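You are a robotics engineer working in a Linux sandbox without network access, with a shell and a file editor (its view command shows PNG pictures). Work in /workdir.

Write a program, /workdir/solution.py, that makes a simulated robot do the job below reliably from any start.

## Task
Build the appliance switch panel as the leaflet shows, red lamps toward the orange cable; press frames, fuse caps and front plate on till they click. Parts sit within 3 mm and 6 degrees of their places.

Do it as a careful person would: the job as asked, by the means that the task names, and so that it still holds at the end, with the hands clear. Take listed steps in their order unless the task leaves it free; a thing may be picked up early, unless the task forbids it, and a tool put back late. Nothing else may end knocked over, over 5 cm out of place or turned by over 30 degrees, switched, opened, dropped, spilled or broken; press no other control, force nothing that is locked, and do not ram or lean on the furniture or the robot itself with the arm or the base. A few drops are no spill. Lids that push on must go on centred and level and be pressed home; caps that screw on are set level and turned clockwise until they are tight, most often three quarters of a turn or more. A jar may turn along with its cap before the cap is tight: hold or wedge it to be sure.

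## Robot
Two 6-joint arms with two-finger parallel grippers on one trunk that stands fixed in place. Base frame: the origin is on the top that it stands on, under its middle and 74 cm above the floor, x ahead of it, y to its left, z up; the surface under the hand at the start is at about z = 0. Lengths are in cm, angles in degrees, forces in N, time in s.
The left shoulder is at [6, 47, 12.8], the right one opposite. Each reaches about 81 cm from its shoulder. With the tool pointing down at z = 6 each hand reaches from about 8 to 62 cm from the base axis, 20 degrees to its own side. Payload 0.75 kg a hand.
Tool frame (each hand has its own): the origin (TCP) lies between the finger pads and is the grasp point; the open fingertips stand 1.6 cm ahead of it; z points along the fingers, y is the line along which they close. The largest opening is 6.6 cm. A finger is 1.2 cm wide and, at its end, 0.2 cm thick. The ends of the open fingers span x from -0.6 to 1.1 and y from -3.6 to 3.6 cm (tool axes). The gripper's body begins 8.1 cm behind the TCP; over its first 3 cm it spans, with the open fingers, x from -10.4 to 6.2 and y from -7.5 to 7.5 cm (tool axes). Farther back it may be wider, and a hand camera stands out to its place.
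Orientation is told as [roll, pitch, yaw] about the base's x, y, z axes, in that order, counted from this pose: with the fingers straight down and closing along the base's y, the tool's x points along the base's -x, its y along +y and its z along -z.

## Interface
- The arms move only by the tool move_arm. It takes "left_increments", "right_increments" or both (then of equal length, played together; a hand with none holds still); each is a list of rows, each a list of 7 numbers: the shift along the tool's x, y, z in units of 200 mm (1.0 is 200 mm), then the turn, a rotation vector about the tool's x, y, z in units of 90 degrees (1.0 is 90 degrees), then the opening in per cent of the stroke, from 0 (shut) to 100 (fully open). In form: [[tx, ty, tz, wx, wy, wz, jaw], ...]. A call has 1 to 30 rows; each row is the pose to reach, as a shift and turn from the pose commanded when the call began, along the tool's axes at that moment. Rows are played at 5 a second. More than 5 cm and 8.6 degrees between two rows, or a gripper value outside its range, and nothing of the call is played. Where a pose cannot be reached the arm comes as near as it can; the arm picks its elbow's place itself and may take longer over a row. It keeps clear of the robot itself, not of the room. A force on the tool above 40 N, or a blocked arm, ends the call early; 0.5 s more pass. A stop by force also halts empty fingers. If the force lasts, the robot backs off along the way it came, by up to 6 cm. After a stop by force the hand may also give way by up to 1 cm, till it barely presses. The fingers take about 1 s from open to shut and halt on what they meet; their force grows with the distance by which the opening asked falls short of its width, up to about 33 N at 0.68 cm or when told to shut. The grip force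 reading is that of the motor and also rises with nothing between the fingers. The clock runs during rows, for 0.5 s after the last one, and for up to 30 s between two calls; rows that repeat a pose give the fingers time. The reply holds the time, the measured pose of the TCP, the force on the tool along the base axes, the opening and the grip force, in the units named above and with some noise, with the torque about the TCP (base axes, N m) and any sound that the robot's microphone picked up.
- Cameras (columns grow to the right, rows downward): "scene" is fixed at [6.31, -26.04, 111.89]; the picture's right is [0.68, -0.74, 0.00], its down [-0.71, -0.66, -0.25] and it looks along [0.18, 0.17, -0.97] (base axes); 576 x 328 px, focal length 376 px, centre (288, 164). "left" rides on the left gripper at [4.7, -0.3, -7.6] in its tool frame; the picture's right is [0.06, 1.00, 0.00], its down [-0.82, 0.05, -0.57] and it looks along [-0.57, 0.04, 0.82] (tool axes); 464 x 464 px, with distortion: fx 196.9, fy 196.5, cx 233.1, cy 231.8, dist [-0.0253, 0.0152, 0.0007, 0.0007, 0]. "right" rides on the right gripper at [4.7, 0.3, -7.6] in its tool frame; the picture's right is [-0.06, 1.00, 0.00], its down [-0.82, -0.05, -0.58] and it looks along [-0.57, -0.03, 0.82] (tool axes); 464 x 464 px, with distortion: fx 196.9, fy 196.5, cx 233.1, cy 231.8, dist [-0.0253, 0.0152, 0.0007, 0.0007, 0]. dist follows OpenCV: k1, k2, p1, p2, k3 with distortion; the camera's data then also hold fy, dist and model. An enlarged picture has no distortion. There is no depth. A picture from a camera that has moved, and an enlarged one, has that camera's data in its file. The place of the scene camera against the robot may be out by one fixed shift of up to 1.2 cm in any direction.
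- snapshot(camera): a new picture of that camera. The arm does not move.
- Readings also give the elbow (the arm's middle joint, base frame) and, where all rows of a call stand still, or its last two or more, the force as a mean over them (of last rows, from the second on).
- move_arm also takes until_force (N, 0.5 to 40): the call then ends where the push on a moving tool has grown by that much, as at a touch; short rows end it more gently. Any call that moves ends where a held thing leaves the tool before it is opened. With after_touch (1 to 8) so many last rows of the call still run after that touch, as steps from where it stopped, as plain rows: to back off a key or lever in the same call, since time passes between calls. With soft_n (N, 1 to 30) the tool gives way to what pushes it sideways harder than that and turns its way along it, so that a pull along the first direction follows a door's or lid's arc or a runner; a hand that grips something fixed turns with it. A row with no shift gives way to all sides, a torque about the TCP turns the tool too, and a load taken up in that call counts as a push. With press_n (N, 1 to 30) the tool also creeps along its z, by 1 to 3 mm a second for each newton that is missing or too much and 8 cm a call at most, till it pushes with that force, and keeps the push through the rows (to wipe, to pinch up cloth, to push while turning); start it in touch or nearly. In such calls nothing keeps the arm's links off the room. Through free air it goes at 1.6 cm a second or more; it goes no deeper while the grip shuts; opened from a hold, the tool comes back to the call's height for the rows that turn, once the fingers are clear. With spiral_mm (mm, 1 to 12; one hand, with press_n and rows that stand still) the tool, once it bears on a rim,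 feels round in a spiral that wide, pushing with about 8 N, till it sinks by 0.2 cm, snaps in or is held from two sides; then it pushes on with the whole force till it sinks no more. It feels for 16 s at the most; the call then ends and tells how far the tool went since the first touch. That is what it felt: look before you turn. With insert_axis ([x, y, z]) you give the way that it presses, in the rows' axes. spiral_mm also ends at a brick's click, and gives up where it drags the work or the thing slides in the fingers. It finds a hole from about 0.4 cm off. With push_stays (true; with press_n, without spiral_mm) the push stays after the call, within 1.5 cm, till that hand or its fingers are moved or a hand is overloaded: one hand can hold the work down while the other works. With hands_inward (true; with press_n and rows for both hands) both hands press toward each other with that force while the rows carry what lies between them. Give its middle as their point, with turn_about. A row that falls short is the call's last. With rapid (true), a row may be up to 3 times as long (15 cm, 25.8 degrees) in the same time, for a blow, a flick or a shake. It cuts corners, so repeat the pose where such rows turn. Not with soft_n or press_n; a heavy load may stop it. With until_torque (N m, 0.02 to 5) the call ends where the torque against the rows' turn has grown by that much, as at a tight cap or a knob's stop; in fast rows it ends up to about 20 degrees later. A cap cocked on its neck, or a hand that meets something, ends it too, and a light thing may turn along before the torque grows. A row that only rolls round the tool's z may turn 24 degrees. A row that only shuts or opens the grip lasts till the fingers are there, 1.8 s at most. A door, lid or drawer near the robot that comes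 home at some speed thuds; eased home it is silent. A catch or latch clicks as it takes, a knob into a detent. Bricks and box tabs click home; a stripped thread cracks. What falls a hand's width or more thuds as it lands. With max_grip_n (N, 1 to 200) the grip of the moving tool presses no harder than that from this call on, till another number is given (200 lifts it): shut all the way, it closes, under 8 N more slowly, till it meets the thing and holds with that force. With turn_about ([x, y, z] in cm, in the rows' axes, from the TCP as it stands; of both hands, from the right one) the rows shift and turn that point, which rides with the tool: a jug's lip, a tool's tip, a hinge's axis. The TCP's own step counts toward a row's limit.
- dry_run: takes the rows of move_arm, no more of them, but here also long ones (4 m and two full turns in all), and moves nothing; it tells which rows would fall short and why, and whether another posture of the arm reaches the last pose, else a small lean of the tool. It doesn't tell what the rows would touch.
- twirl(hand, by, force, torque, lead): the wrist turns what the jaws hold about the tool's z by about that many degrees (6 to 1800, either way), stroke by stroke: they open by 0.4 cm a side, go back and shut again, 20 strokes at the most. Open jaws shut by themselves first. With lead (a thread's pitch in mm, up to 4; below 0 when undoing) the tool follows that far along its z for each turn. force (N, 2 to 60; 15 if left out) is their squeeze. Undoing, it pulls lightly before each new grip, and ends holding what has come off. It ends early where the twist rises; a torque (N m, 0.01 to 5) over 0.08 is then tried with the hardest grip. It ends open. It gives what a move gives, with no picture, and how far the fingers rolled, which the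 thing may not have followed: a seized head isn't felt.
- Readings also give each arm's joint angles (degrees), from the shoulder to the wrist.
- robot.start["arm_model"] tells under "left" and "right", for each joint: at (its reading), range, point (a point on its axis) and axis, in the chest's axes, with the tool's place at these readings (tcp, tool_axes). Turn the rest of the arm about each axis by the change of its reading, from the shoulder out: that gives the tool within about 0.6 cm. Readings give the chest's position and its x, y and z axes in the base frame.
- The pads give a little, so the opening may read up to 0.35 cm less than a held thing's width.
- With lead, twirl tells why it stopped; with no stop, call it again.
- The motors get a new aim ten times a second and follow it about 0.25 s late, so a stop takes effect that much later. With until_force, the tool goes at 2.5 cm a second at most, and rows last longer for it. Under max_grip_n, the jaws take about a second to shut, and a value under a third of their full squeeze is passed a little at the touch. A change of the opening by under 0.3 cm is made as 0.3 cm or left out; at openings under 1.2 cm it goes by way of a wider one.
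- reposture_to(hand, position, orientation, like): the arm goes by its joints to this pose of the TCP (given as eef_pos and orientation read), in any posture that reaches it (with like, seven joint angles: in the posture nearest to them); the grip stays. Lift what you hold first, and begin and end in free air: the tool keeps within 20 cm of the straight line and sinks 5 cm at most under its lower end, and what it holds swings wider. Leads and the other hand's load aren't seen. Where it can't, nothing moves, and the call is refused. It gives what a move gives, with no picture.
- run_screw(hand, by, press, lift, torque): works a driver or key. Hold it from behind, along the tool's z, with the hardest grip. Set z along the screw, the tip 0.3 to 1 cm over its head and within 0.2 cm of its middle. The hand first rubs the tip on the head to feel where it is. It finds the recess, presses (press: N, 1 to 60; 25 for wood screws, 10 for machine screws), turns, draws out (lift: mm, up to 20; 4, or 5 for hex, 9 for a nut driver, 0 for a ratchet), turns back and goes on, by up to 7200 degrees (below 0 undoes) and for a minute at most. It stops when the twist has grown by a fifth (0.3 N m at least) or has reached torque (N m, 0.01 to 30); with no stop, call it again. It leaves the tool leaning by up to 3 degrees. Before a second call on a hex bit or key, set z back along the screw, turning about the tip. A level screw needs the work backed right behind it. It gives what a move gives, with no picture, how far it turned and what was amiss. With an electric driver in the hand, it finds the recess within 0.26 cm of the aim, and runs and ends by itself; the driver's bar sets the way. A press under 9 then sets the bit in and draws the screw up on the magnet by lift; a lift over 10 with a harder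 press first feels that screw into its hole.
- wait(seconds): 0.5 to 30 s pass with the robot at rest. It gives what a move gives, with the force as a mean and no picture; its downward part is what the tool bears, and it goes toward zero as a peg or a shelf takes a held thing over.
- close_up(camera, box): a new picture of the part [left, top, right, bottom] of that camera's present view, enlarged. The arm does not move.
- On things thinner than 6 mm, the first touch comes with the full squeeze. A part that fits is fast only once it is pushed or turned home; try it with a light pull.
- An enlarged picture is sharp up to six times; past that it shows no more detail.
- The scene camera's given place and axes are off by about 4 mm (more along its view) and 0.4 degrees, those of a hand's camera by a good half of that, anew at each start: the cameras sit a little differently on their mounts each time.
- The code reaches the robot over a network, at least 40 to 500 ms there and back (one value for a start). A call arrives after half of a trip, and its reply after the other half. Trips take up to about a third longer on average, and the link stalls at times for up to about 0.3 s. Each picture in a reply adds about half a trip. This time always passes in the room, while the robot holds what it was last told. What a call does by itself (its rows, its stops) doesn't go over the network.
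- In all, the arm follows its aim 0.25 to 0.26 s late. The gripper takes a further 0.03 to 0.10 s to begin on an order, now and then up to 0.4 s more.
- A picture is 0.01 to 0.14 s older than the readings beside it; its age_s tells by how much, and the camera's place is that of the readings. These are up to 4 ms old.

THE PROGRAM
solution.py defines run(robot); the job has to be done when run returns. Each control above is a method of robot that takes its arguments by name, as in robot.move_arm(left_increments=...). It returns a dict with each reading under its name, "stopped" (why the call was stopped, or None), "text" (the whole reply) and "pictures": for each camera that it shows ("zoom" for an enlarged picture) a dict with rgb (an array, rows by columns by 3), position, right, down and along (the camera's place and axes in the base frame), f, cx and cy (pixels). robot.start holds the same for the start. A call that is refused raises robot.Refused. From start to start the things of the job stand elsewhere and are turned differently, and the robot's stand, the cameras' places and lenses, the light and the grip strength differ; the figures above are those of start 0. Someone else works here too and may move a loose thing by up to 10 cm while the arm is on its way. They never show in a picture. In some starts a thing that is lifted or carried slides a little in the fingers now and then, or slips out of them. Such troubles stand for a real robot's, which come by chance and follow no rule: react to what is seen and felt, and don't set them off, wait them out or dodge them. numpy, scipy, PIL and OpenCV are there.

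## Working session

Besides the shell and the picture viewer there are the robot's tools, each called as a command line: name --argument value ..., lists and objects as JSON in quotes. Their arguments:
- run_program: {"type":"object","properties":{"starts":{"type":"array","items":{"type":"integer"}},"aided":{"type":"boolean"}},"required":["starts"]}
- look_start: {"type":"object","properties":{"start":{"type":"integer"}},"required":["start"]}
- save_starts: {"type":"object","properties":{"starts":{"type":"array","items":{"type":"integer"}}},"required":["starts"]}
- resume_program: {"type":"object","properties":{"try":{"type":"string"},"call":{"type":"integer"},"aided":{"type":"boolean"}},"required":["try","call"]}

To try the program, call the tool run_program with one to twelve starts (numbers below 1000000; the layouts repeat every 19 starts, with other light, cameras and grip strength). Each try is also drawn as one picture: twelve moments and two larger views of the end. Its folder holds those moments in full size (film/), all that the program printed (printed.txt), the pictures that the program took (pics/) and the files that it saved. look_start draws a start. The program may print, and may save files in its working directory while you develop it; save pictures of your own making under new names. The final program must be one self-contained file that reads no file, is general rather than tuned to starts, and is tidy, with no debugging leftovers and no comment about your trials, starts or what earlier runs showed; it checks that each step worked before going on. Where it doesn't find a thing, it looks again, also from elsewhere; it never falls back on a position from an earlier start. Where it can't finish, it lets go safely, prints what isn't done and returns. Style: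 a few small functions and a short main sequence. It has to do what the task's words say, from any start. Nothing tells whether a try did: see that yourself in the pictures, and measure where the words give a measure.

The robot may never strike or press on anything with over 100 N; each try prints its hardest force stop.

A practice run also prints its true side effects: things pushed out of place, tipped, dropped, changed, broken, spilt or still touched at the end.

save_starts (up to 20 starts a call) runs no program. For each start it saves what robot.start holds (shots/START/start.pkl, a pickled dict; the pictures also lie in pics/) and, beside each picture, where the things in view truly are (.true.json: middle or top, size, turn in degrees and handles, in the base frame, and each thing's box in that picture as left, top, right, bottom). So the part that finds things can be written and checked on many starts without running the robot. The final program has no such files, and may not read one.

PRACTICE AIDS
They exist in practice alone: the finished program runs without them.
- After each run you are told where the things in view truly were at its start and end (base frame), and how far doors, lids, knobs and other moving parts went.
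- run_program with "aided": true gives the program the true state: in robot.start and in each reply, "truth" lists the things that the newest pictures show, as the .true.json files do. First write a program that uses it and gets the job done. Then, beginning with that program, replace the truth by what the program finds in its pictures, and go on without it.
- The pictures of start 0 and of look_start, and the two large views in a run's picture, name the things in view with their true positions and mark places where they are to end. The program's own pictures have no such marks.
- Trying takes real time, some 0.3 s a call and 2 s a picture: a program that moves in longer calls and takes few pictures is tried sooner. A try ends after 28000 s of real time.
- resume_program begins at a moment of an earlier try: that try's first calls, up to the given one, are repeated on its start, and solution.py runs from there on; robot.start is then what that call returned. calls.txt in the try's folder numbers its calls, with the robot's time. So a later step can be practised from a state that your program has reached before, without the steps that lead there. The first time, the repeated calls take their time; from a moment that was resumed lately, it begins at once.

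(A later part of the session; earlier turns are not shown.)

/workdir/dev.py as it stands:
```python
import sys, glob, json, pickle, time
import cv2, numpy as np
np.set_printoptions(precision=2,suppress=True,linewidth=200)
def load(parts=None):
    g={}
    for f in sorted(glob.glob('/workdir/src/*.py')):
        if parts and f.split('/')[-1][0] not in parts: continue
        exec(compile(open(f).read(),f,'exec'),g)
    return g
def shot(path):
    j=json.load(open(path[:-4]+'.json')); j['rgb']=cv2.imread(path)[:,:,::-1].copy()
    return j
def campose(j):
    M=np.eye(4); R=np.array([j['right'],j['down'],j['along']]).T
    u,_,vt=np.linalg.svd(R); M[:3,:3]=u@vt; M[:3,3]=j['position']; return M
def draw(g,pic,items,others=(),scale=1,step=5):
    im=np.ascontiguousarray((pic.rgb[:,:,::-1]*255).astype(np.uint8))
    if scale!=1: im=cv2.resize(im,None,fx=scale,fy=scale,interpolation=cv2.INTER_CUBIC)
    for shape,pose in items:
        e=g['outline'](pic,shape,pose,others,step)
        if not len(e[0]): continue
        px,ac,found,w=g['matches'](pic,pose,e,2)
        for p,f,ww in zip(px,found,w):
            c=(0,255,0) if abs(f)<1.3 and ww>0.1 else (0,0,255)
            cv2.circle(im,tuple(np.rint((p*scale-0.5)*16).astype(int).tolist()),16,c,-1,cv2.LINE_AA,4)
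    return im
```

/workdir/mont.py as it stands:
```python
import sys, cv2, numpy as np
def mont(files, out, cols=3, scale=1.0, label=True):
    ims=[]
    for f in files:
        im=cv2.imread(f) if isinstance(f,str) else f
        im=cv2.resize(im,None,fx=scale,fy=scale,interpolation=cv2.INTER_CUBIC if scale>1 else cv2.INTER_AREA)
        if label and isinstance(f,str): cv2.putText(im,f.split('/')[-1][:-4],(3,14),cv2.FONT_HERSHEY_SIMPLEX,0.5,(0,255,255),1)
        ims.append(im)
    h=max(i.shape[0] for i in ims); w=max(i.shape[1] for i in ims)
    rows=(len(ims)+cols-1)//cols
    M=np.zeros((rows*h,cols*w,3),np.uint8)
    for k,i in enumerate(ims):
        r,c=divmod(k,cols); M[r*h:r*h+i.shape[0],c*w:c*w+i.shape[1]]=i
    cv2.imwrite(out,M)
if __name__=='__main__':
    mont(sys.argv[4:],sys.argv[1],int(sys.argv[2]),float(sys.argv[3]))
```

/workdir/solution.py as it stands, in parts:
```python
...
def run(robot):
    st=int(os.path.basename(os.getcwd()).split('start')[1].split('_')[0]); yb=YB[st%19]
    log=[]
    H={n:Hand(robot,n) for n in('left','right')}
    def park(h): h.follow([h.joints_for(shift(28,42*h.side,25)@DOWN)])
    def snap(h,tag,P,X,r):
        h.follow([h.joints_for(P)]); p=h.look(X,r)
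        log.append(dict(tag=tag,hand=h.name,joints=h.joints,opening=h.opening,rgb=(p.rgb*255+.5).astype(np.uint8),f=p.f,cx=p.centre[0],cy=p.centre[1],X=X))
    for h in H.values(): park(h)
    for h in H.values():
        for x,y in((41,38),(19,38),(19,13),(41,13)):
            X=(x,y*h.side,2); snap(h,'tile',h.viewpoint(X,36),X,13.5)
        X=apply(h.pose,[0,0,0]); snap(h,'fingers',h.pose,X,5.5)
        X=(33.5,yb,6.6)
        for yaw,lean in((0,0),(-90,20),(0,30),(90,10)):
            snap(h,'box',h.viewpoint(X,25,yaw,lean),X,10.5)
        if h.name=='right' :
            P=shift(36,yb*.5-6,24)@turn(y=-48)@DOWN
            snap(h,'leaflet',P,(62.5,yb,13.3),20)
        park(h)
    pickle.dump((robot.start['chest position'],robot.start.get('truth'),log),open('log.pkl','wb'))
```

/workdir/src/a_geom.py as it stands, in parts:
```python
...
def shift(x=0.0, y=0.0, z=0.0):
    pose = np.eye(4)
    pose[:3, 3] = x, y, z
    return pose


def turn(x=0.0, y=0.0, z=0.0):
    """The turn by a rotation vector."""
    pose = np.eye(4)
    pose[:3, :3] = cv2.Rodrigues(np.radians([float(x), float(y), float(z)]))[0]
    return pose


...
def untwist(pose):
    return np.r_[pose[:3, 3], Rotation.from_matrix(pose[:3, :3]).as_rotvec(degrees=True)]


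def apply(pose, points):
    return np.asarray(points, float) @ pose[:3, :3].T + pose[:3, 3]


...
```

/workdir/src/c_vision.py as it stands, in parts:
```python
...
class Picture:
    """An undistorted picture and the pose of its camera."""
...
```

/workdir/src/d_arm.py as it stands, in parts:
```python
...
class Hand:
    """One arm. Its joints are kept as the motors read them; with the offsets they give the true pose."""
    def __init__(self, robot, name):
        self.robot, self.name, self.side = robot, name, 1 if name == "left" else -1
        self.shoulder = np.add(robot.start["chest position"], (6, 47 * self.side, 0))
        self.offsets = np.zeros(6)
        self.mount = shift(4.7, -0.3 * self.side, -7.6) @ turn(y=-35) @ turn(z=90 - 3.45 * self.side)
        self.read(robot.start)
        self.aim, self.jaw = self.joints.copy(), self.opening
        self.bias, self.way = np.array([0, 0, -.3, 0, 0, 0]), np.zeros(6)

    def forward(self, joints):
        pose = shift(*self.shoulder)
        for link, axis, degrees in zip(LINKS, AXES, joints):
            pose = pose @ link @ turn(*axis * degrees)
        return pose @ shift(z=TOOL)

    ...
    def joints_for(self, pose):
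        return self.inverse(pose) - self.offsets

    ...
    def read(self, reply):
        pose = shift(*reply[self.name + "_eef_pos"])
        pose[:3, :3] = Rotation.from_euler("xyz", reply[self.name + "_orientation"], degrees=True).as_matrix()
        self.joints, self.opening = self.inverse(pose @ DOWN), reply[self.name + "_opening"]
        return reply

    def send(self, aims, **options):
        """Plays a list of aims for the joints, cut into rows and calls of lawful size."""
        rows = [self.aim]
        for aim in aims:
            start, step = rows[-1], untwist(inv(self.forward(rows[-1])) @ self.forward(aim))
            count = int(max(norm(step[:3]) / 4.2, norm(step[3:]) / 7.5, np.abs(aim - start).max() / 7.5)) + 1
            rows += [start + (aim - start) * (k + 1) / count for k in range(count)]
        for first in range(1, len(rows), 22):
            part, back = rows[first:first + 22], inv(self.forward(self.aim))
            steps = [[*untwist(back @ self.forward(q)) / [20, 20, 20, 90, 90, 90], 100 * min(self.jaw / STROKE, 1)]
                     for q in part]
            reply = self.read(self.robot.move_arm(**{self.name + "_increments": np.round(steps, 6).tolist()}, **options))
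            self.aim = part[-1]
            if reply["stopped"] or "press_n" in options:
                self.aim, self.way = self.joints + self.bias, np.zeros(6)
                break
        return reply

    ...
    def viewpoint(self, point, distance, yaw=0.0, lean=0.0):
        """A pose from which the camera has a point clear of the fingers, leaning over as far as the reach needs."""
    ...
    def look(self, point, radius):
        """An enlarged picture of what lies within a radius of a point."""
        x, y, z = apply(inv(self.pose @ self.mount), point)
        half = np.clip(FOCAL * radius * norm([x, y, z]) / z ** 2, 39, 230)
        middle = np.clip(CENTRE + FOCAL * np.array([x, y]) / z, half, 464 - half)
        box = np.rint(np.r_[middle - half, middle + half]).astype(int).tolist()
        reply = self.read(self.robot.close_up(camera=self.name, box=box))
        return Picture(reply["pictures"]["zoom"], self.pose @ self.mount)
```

```bash
cd /workdir; python3 - <<'E'
s=open('/workdir/src/d_arm.py').read()
s=s.replace('''        reply = self.read(self.robot.close_up(camera=self.name, box=box))
        return Picture(reply["pictures"]["zoom"], self.pose @ self.mount)
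''','''        shot = self.robot.close_up(camera=self.name, box=box)["pictures"]["zoom"]
        crept = shot["position"] - apply(self.forward(self.joints), self.lens)
        return Picture(shot, shift(*crept) @ self.pose @ self.mount)
''')
s=s.replace('''        self.aim, self.jaw =''','''        self.lens = apply(inv(self.forward(self.joints)), robot.start["pictures"][name]["position"])
        self.aim, self.jaw =''')
open('/workdir/src/d_arm.py','w').write(s)
s=open('/workdir/solution.py').read()
s=s.replace("X=X))","X=X,pose=p.pose))")
open('/workdir/solution.py','w').write(s)
E
```

```text
(no output)
```

run_program --starts '[0]'

```text
start 0: the program ran to its end; ended at 76 s after 42 calls; force stops 0; side effects: none; picture: runs/015_start0/film.png
truly, at the start (base frame, cm): fridge switch module middle [24.0, 22.5, 3.1], turned -33.0 degrees; fuse module middle [34.3, -24.0, 3.3], turned -86.0 degrees; cartridge fuse middle [23.0, -25.1, 2.5], turned -90.0 degrees; hood switch module middle [28.0, 5.9, 3.1], turned -122.0 degrees; fuse module middle [31.2, -49.8, 3.3], turned -121.0 degrees; cartridge fuse middle [23.0, -32.3, 2.5], turned -90.0 degrees; washer switch module middle [14.9, -5.2, 1.9], turned 76.0 degrees; fuse module middle [34.5, -29.1, 3.3], turned -72.0 degrees; cartridge fuse middle [23.0, -28.7, 2.5], turned -90.0 degrees; hob switch module middle [21.6, 33.1, 3.1], turned 55.0 degrees; fuse module middle [47.5, -32.2, 3.3], turned 90.0 degrees; cartridge fuse middle [23.0, -35.9, 2.5], turned -90.0 degrees; grid frame middle [45.5, 12.0, 2.3], turned -90.0 degrees; grid frame middle [36.7, 12.0, 2.3], turned -90.0 degrees; fuse cap middle [27.7, -24.0, 2.1], turned -90.0 degrees; fuse cap middle [27.7, -29.2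, 2.1], turned -90.0 degrees
truly, at the end (base frame, cm): fridge switch module middle [24.0, 22.5, 3.1], turned -33.0 degrees; fuse module middle [34.3, -24.0, 3.3], turned -86.0 degrees; cartridge fuse middle [23.0, -25.1, 2.5], turned -90.0 degrees; hood switch module middle [28.0, 5.9, 3.1], turned -122.0 degrees; fuse module middle [31.2, -49.8, 3.3], turned -121.0 degrees; cartridge fuse middle [23.0, -32.3, 2.5], turned -90.0 degrees; washer switch module middle [14.9, -5.2, 1.9], turned 76.0 degrees; fuse module middle [34.5, -29.1, 3.3], turned -72.0 degrees; cartridge fuse middle [23.0, -28.7, 2.5], turned -90.0 degrees; hob switch module middle [21.6, 33.1, 3.1], turned 55.0 degrees; fuse module middle [47.5, -32.2, 3.3], turned 90.0 degrees; cartridge fuse middle [23.0, -35.9, 2.5], turned -90.0 degrees; grid frame middle [45.5, 12.0, 2.3], turned -90.0 degrees; grid frame middle [36.7, 12.0, 2.3], turned -90.0 degrees; fuse cap middle [27.7, -24.0, 2.1], turned -90.0 degrees; fuse cap middle [27.7, -29.2, 2.1], turned -90.0 degrees
```

```bash
cd /workdir; python3 mont.py pics/m.png 5 0.66 runs/015_start0/pics/*zoom.png
```

```text
(no output)
```

View /workdir/pics/m.png

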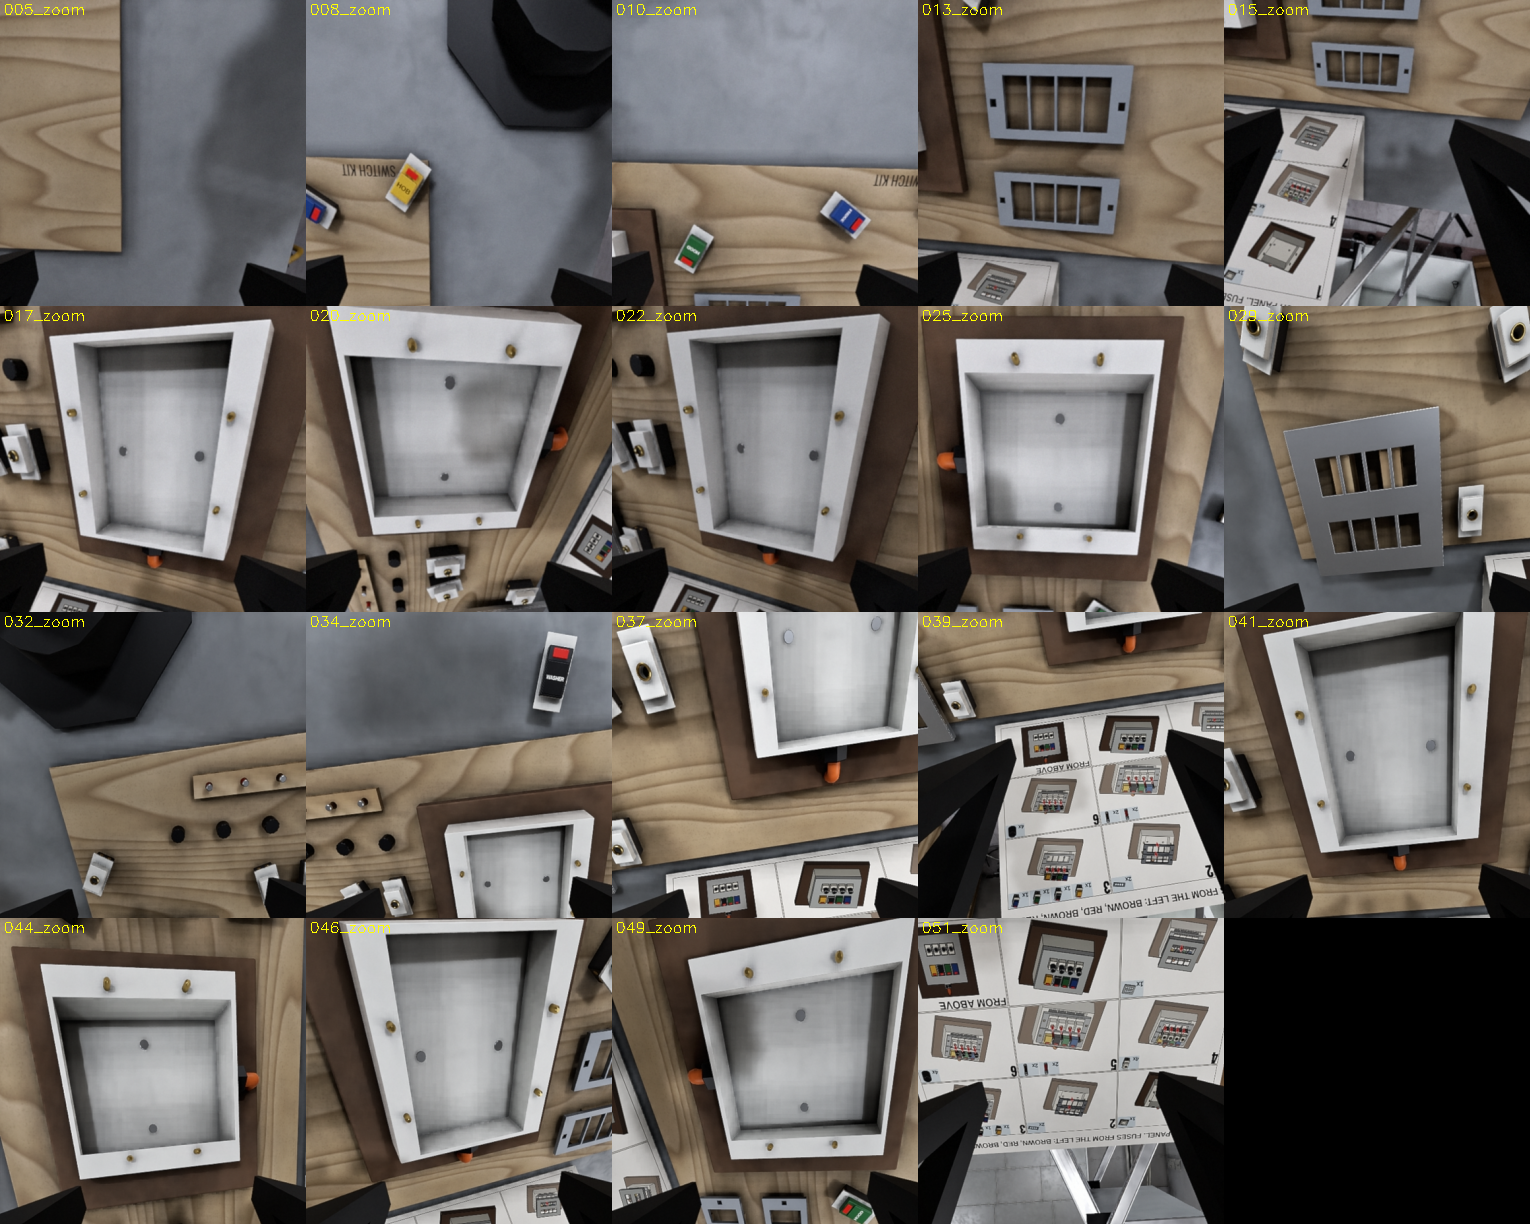

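```bash
cd /workdir; python3 - <<'E'
s=open('/workdir/solution.py').read()
s=s.replace("""        for x,y in((41,38),(19,38),(19,13),(41,13)):
            X=(x,y*h.side,2); snap(h,'tile',h.viewpoint(X,36),X,13.5)
        X=apply(h.pose,[0,0,0]); snap(h,'fingers',h.pose,X,5.5)
""","""        for x,y in((39,39),(19,39),(19,13),(39,13)):
            X=(x,y*h.side,2); snap(h,'tile',h.viewpoint(X,38),X,16.5)
            if (x,y)==(19,13): X=apply(h.pose,[0,0,0]); snap(h,'fingers',h.pose,X,5)
        if h.name=='left': X=(33,0,5); snap(h,'wide',h.viewpoint(X,38),X,22)
""").replace("turn(y=-48)","turn(y=-62)").replace("(62.5,yb,13.3),20","(62.5,yb,13.3),18")
open('/workdir/solution.py','w').write(s)
import sys; sys.path.insert(0,'/workdir')
from dev import *
g=load('abcd'); globals().update(g)
class R: start=pickle.load(open('/workdir/shots/2/start.pkl','rb'))
for n in('left','right'):
    h=Hand(R,n)
    for x,y in((39,39),(19,39),(19,13),(39,13),(33,0)):
        P=h.viewpoint((x,y*h.side,2),38); print(P[:3,3],h.joints_for(P))
for yb in(-9,6): print(h.joints_for(shift(36,yb*.5-6,24)@turn(y=-62)@DOWN))
E
```

```text
[43.02 39.3  32.02] [-11.25  10.82  58.12  -1.08 115.97 -11.68]
[23.02 39.3  32.02] [-22.34 -26.72  98.    -2.07 113.33 -23.08]
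[23.02 13.3  32.02] [-60.9    8.61  61.19  -4.73 112.57 -62.63]
[38.63 17.82 31.9 ] [-39.78  14.08  54.04  -4.6  103.75 -40.81]
[32.87  7.53 31.34] [-53.3   19.34  47.93  -5.98  99.76 -54.38]
[ 43.02 -39.3   32.02] [ 11.22  10.81  58.13   1.08 115.96  11.65]
[ 23.02 -39.3   32.02] [ 22.29 -26.73  98.01   2.06 113.34  23.03]
[ 23.02 -13.3   32.02] [ 60.89   8.57  61.24   4.73 112.55  62.61]
[ 38.63 -17.82  31.9 ] [ 39.76  14.04  54.09   4.6  103.74  40.79]
[32.86 -7.53 31.34] [53.29 19.29 48.01  5.98 99.74 54.36]
[ 71.28   7.24  99.05 -66.07  66.19  96.47]
[ 74.3   20.62  79.71 -63.76  71.38  92.01]
```

run_program --starts '[1]'

```text
start 1: the program crashed; ended at 69 s after 44 calls; force stops 0; side effects: none; picture: runs/016_start1/film.png
truly, at the start (base frame, cm): fridge switch module middle [14.1, -5.8, 1.9], turned 131.0 degrees; fuse module middle [34.3, -14.0, 3.3], turned -86.0 degrees; cartridge fuse middle [23.0, -15.1, 2.5], turned -90.0 degrees; hood switch module middle [24.8, 28.1, 3.1], turned -105.0 degrees; fuse module middle [33.6, -25.5, 3.3], turned -49.0 degrees; washer switch module middle [22.9, 17.2, 3.1], turned -27.0 degrees; fuse module middle [44.0, -22.5, 3.3], turned 93.0 degrees; fuse module middle [33.5, -36.6, 3.3], turned -65.0 degrees; grid frame middle [45.5, 22.0, 2.3], turned -90.0 degrees; grid frame middle [36.7, 22.0, 2.3], turned -90.0 degrees; fuse cap middle [27.7, -14.0, 2.1], turned -90.0 degrees; fuse cap middle [27.7, -19.2, 2.1], turned -90.0 degrees; fuse cap middle [27.7, -24.4, 2.1], turned -90.0 degrees; fuse cap middle [27.7, -29.6, 2.1], turned -90.0 degrees; front plate middle [45.5, -32.5, 3.9], turned -90.0 degrees; switch box middle [34.5, 1.0, 4.3], turned -90.0 degrees
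truly, at the end (base frame, cm): fridge switch module middle [14.1, -5.8, 1.9], turned 131.0 degrees; fuse module middle [34.3, -14.0, 3.3], turned -86.0 degrees; cartridge fuse middle [23.0, -15.1, 2.5], turned -90.0 degrees; hood switch module middle [24.8, 28.1, 3.1], turned -105.0 degrees; fuse module middle [33.6, -25.5, 3.3], turned -49.0 degrees; washer switch module middle [22.9, 17.2, 3.1], turned -27.0 degrees; fuse module middle [44.0, -22.5, 3.3], turned 93.0 degrees; hob switch module middle [29.4, 41.9, 3.1], turned 30.0 degrees; fuse module middle [33.5, -36.6, 3.3], turned -65.0 degrees; grid frame middle [45.5, 22.0, 2.3], turned -90.0 degrees; grid frame middle [36.7, 22.0, 2.3], turned -90.0 degrees; fuse cap middle [27.7, -14.0, 2.1], turned -90.0 degrees; fuse cap middle [27.7, -19.2, 2.1], turned -90.0 degrees; fuse cap middle [27.7, -24.4, 2.1], turned -90.0 degrees; fuse cap middle [27.7, -29.6, 2.1], turned -90.0 degrees; front plate middle [45.5, -32.5, 3.9], turned -90.0 degrees
Traceback (most recent call last):
  File "solution.py", line 26, in run
    park(h)
    ~~~~^^^
  File "solution.py", line 10, in park
    def park(h): h.follow([h.joints_for(shift(28,42*h.side,25)@DOWN)])
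                 ~~~~~~~~^^^^^^^^^^^^^^^^^^^^^^^^^^^^^^^^^^^^^^^^^^^^^
  File "/workdir/src/d_arm.py", line 90, in follow
    reply = self.send(aims[:-1] + [aims[-1] + WIGGLE, aims[-1], aims[-1]], **options)
  File "/workdir/src/d_arm.py", line 74, in send
    reply = self.read(self.robot.move_arm(**{self.name + "_increments": np.round(steps, 6).tolist()}, **options))
                      ~~~~~~~~~~~~~~~~~~~^^^^^^^^^^^^^^^^^^^^^^^^^^^^^^^^^^^^^^^^^^^^^^^^^^^^^^^^^^^^^^^^^^^^^^^
Refused: row 1 steps farther than a row can; nothing moved
```

```bash
cd /workdir; python3 - <<'E'
s=open('/workdir/src/d_arm.py').read()
old=s[s.index("            start, step = rows[-1], untwist"):s.index("        for first in range(1, len(rows), 22):")]
s=s.replace(old,'''            start, count = rows[-1], 1
            while (excess := self.longest_row(np.linspace(start, aim, count + 1))) > 1:
                count = int(count * excess) + 1
            rows += list(np.linspace(start, aim, count + 1)[1:])
''')
s=s.replace('''    def send(self''','''    def longest_row(self, rows):
        """The longest step between rows of joint angles, as a share of what a row may be."""
        poses = [self.forward(row) for row in rows]
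        steps = np.array([untwist(inv(a) @ b) for a, b in zip(poses, poses[1:])])
        return max(norm(steps[:, :3], axis=1).max() / 4.6, norm(steps[:, 3:], axis=1).max() / 8,
                   np.abs(rows[1] - rows[0]).max() / 8)

    def send(self''')
open('/workdir/src/d_arm.py','w').write(s)
E
cat > fake.py <<'E'
"""dev: a kinematic stand-in for the robot, to catch slips of the pen before a real try"""
import pickle, numpy as np
from scipy.spatial.transform import Rotation as Rot
R0=np.diag([-1.,1,-1])
class Fake:
    class Refused(Exception): pass
    def __init__(s,st=2):
        s.start=pickle.load(open(f'/workdir/shots/{st}/start.pkl','rb')); s.P={}; s.op={}; s.t=0
        for n in('left','right'):
            M=np.eye(4); M[:3,:3]=Rot.from_euler('xyz',s.start[n+'_orientation'],degrees=True).as_matrix()@R0; M[:3,3]=s.start[n+'_eef_pos']; s.P[n]=M; s.op[n]=6.6
    def reply(s):
        r=dict(stopped=None,text='',time=s.t)
        for n,M in s.P.items():
            r[n+'_eef_pos']=list(M[:3,3]); r[n+'_orientation']=list(Rot.from_matrix(M[:3,:3]@R0).as_euler('xyz',degrees=True)); r[n+'_opening']=s.op[n]
            r[n+'_contact_force']=r[n+'_mean force']=[0,0,0]; r[n+'_grasp_force']=0
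        return r
    def move_arm(s,**k):
        for n in s.P:
            rows=k.get(n+'_increments')
            if not rows: continue
            assert len(rows)<=30; last=np.eye(4)
            for r in rows:
                D=np.eye(4); D[:3,3]=np.array(r[:3])*20; D[:3,:3]=Rot.from_rotvec(np.array(r[3:6])*np.pi/2).as_matrix(); E=np.linalg.inv(last)@D; last=D
                assert np.linalg.norm(E[:3,3])<5 and np.degrees(Rot.from_matrix(E[:3,:3]).magnitude())<8.6 and 0<=r[6]<=100
            s.P[n]=s.P[n]@D; s.op[n]=r[6]*.066; s.t+=len(rows)*.2+.5
        return s.reply()
    def wait(s,seconds): return s.reply()
    def close_up(s,camera,box):
        assert 0<=box[0]<box[2]<=464 and 0<=box[1]<box[3]<=464,box
        sg=1 if camera=='left' else -1
        return dict(pictures=dict(zoom=dict(rgb=np.zeros((464,464,3),np.uint8),f=400,cx=232,cy=232,position=(s.P[camera]@[4.7,-.3*sg,-7.6,1])[:3])))
E
mkdir -p /tmp/x_start1; cd /tmp/x_start1; python3 -c "
import sys,runpy; sys.path.insert(0,'/workdir')
from fake import Fake
r=Fake(); runpy.run_path('/workdir/solution.py')['run'](r); print(r.t)"
```

```text
61.599999999999994
```

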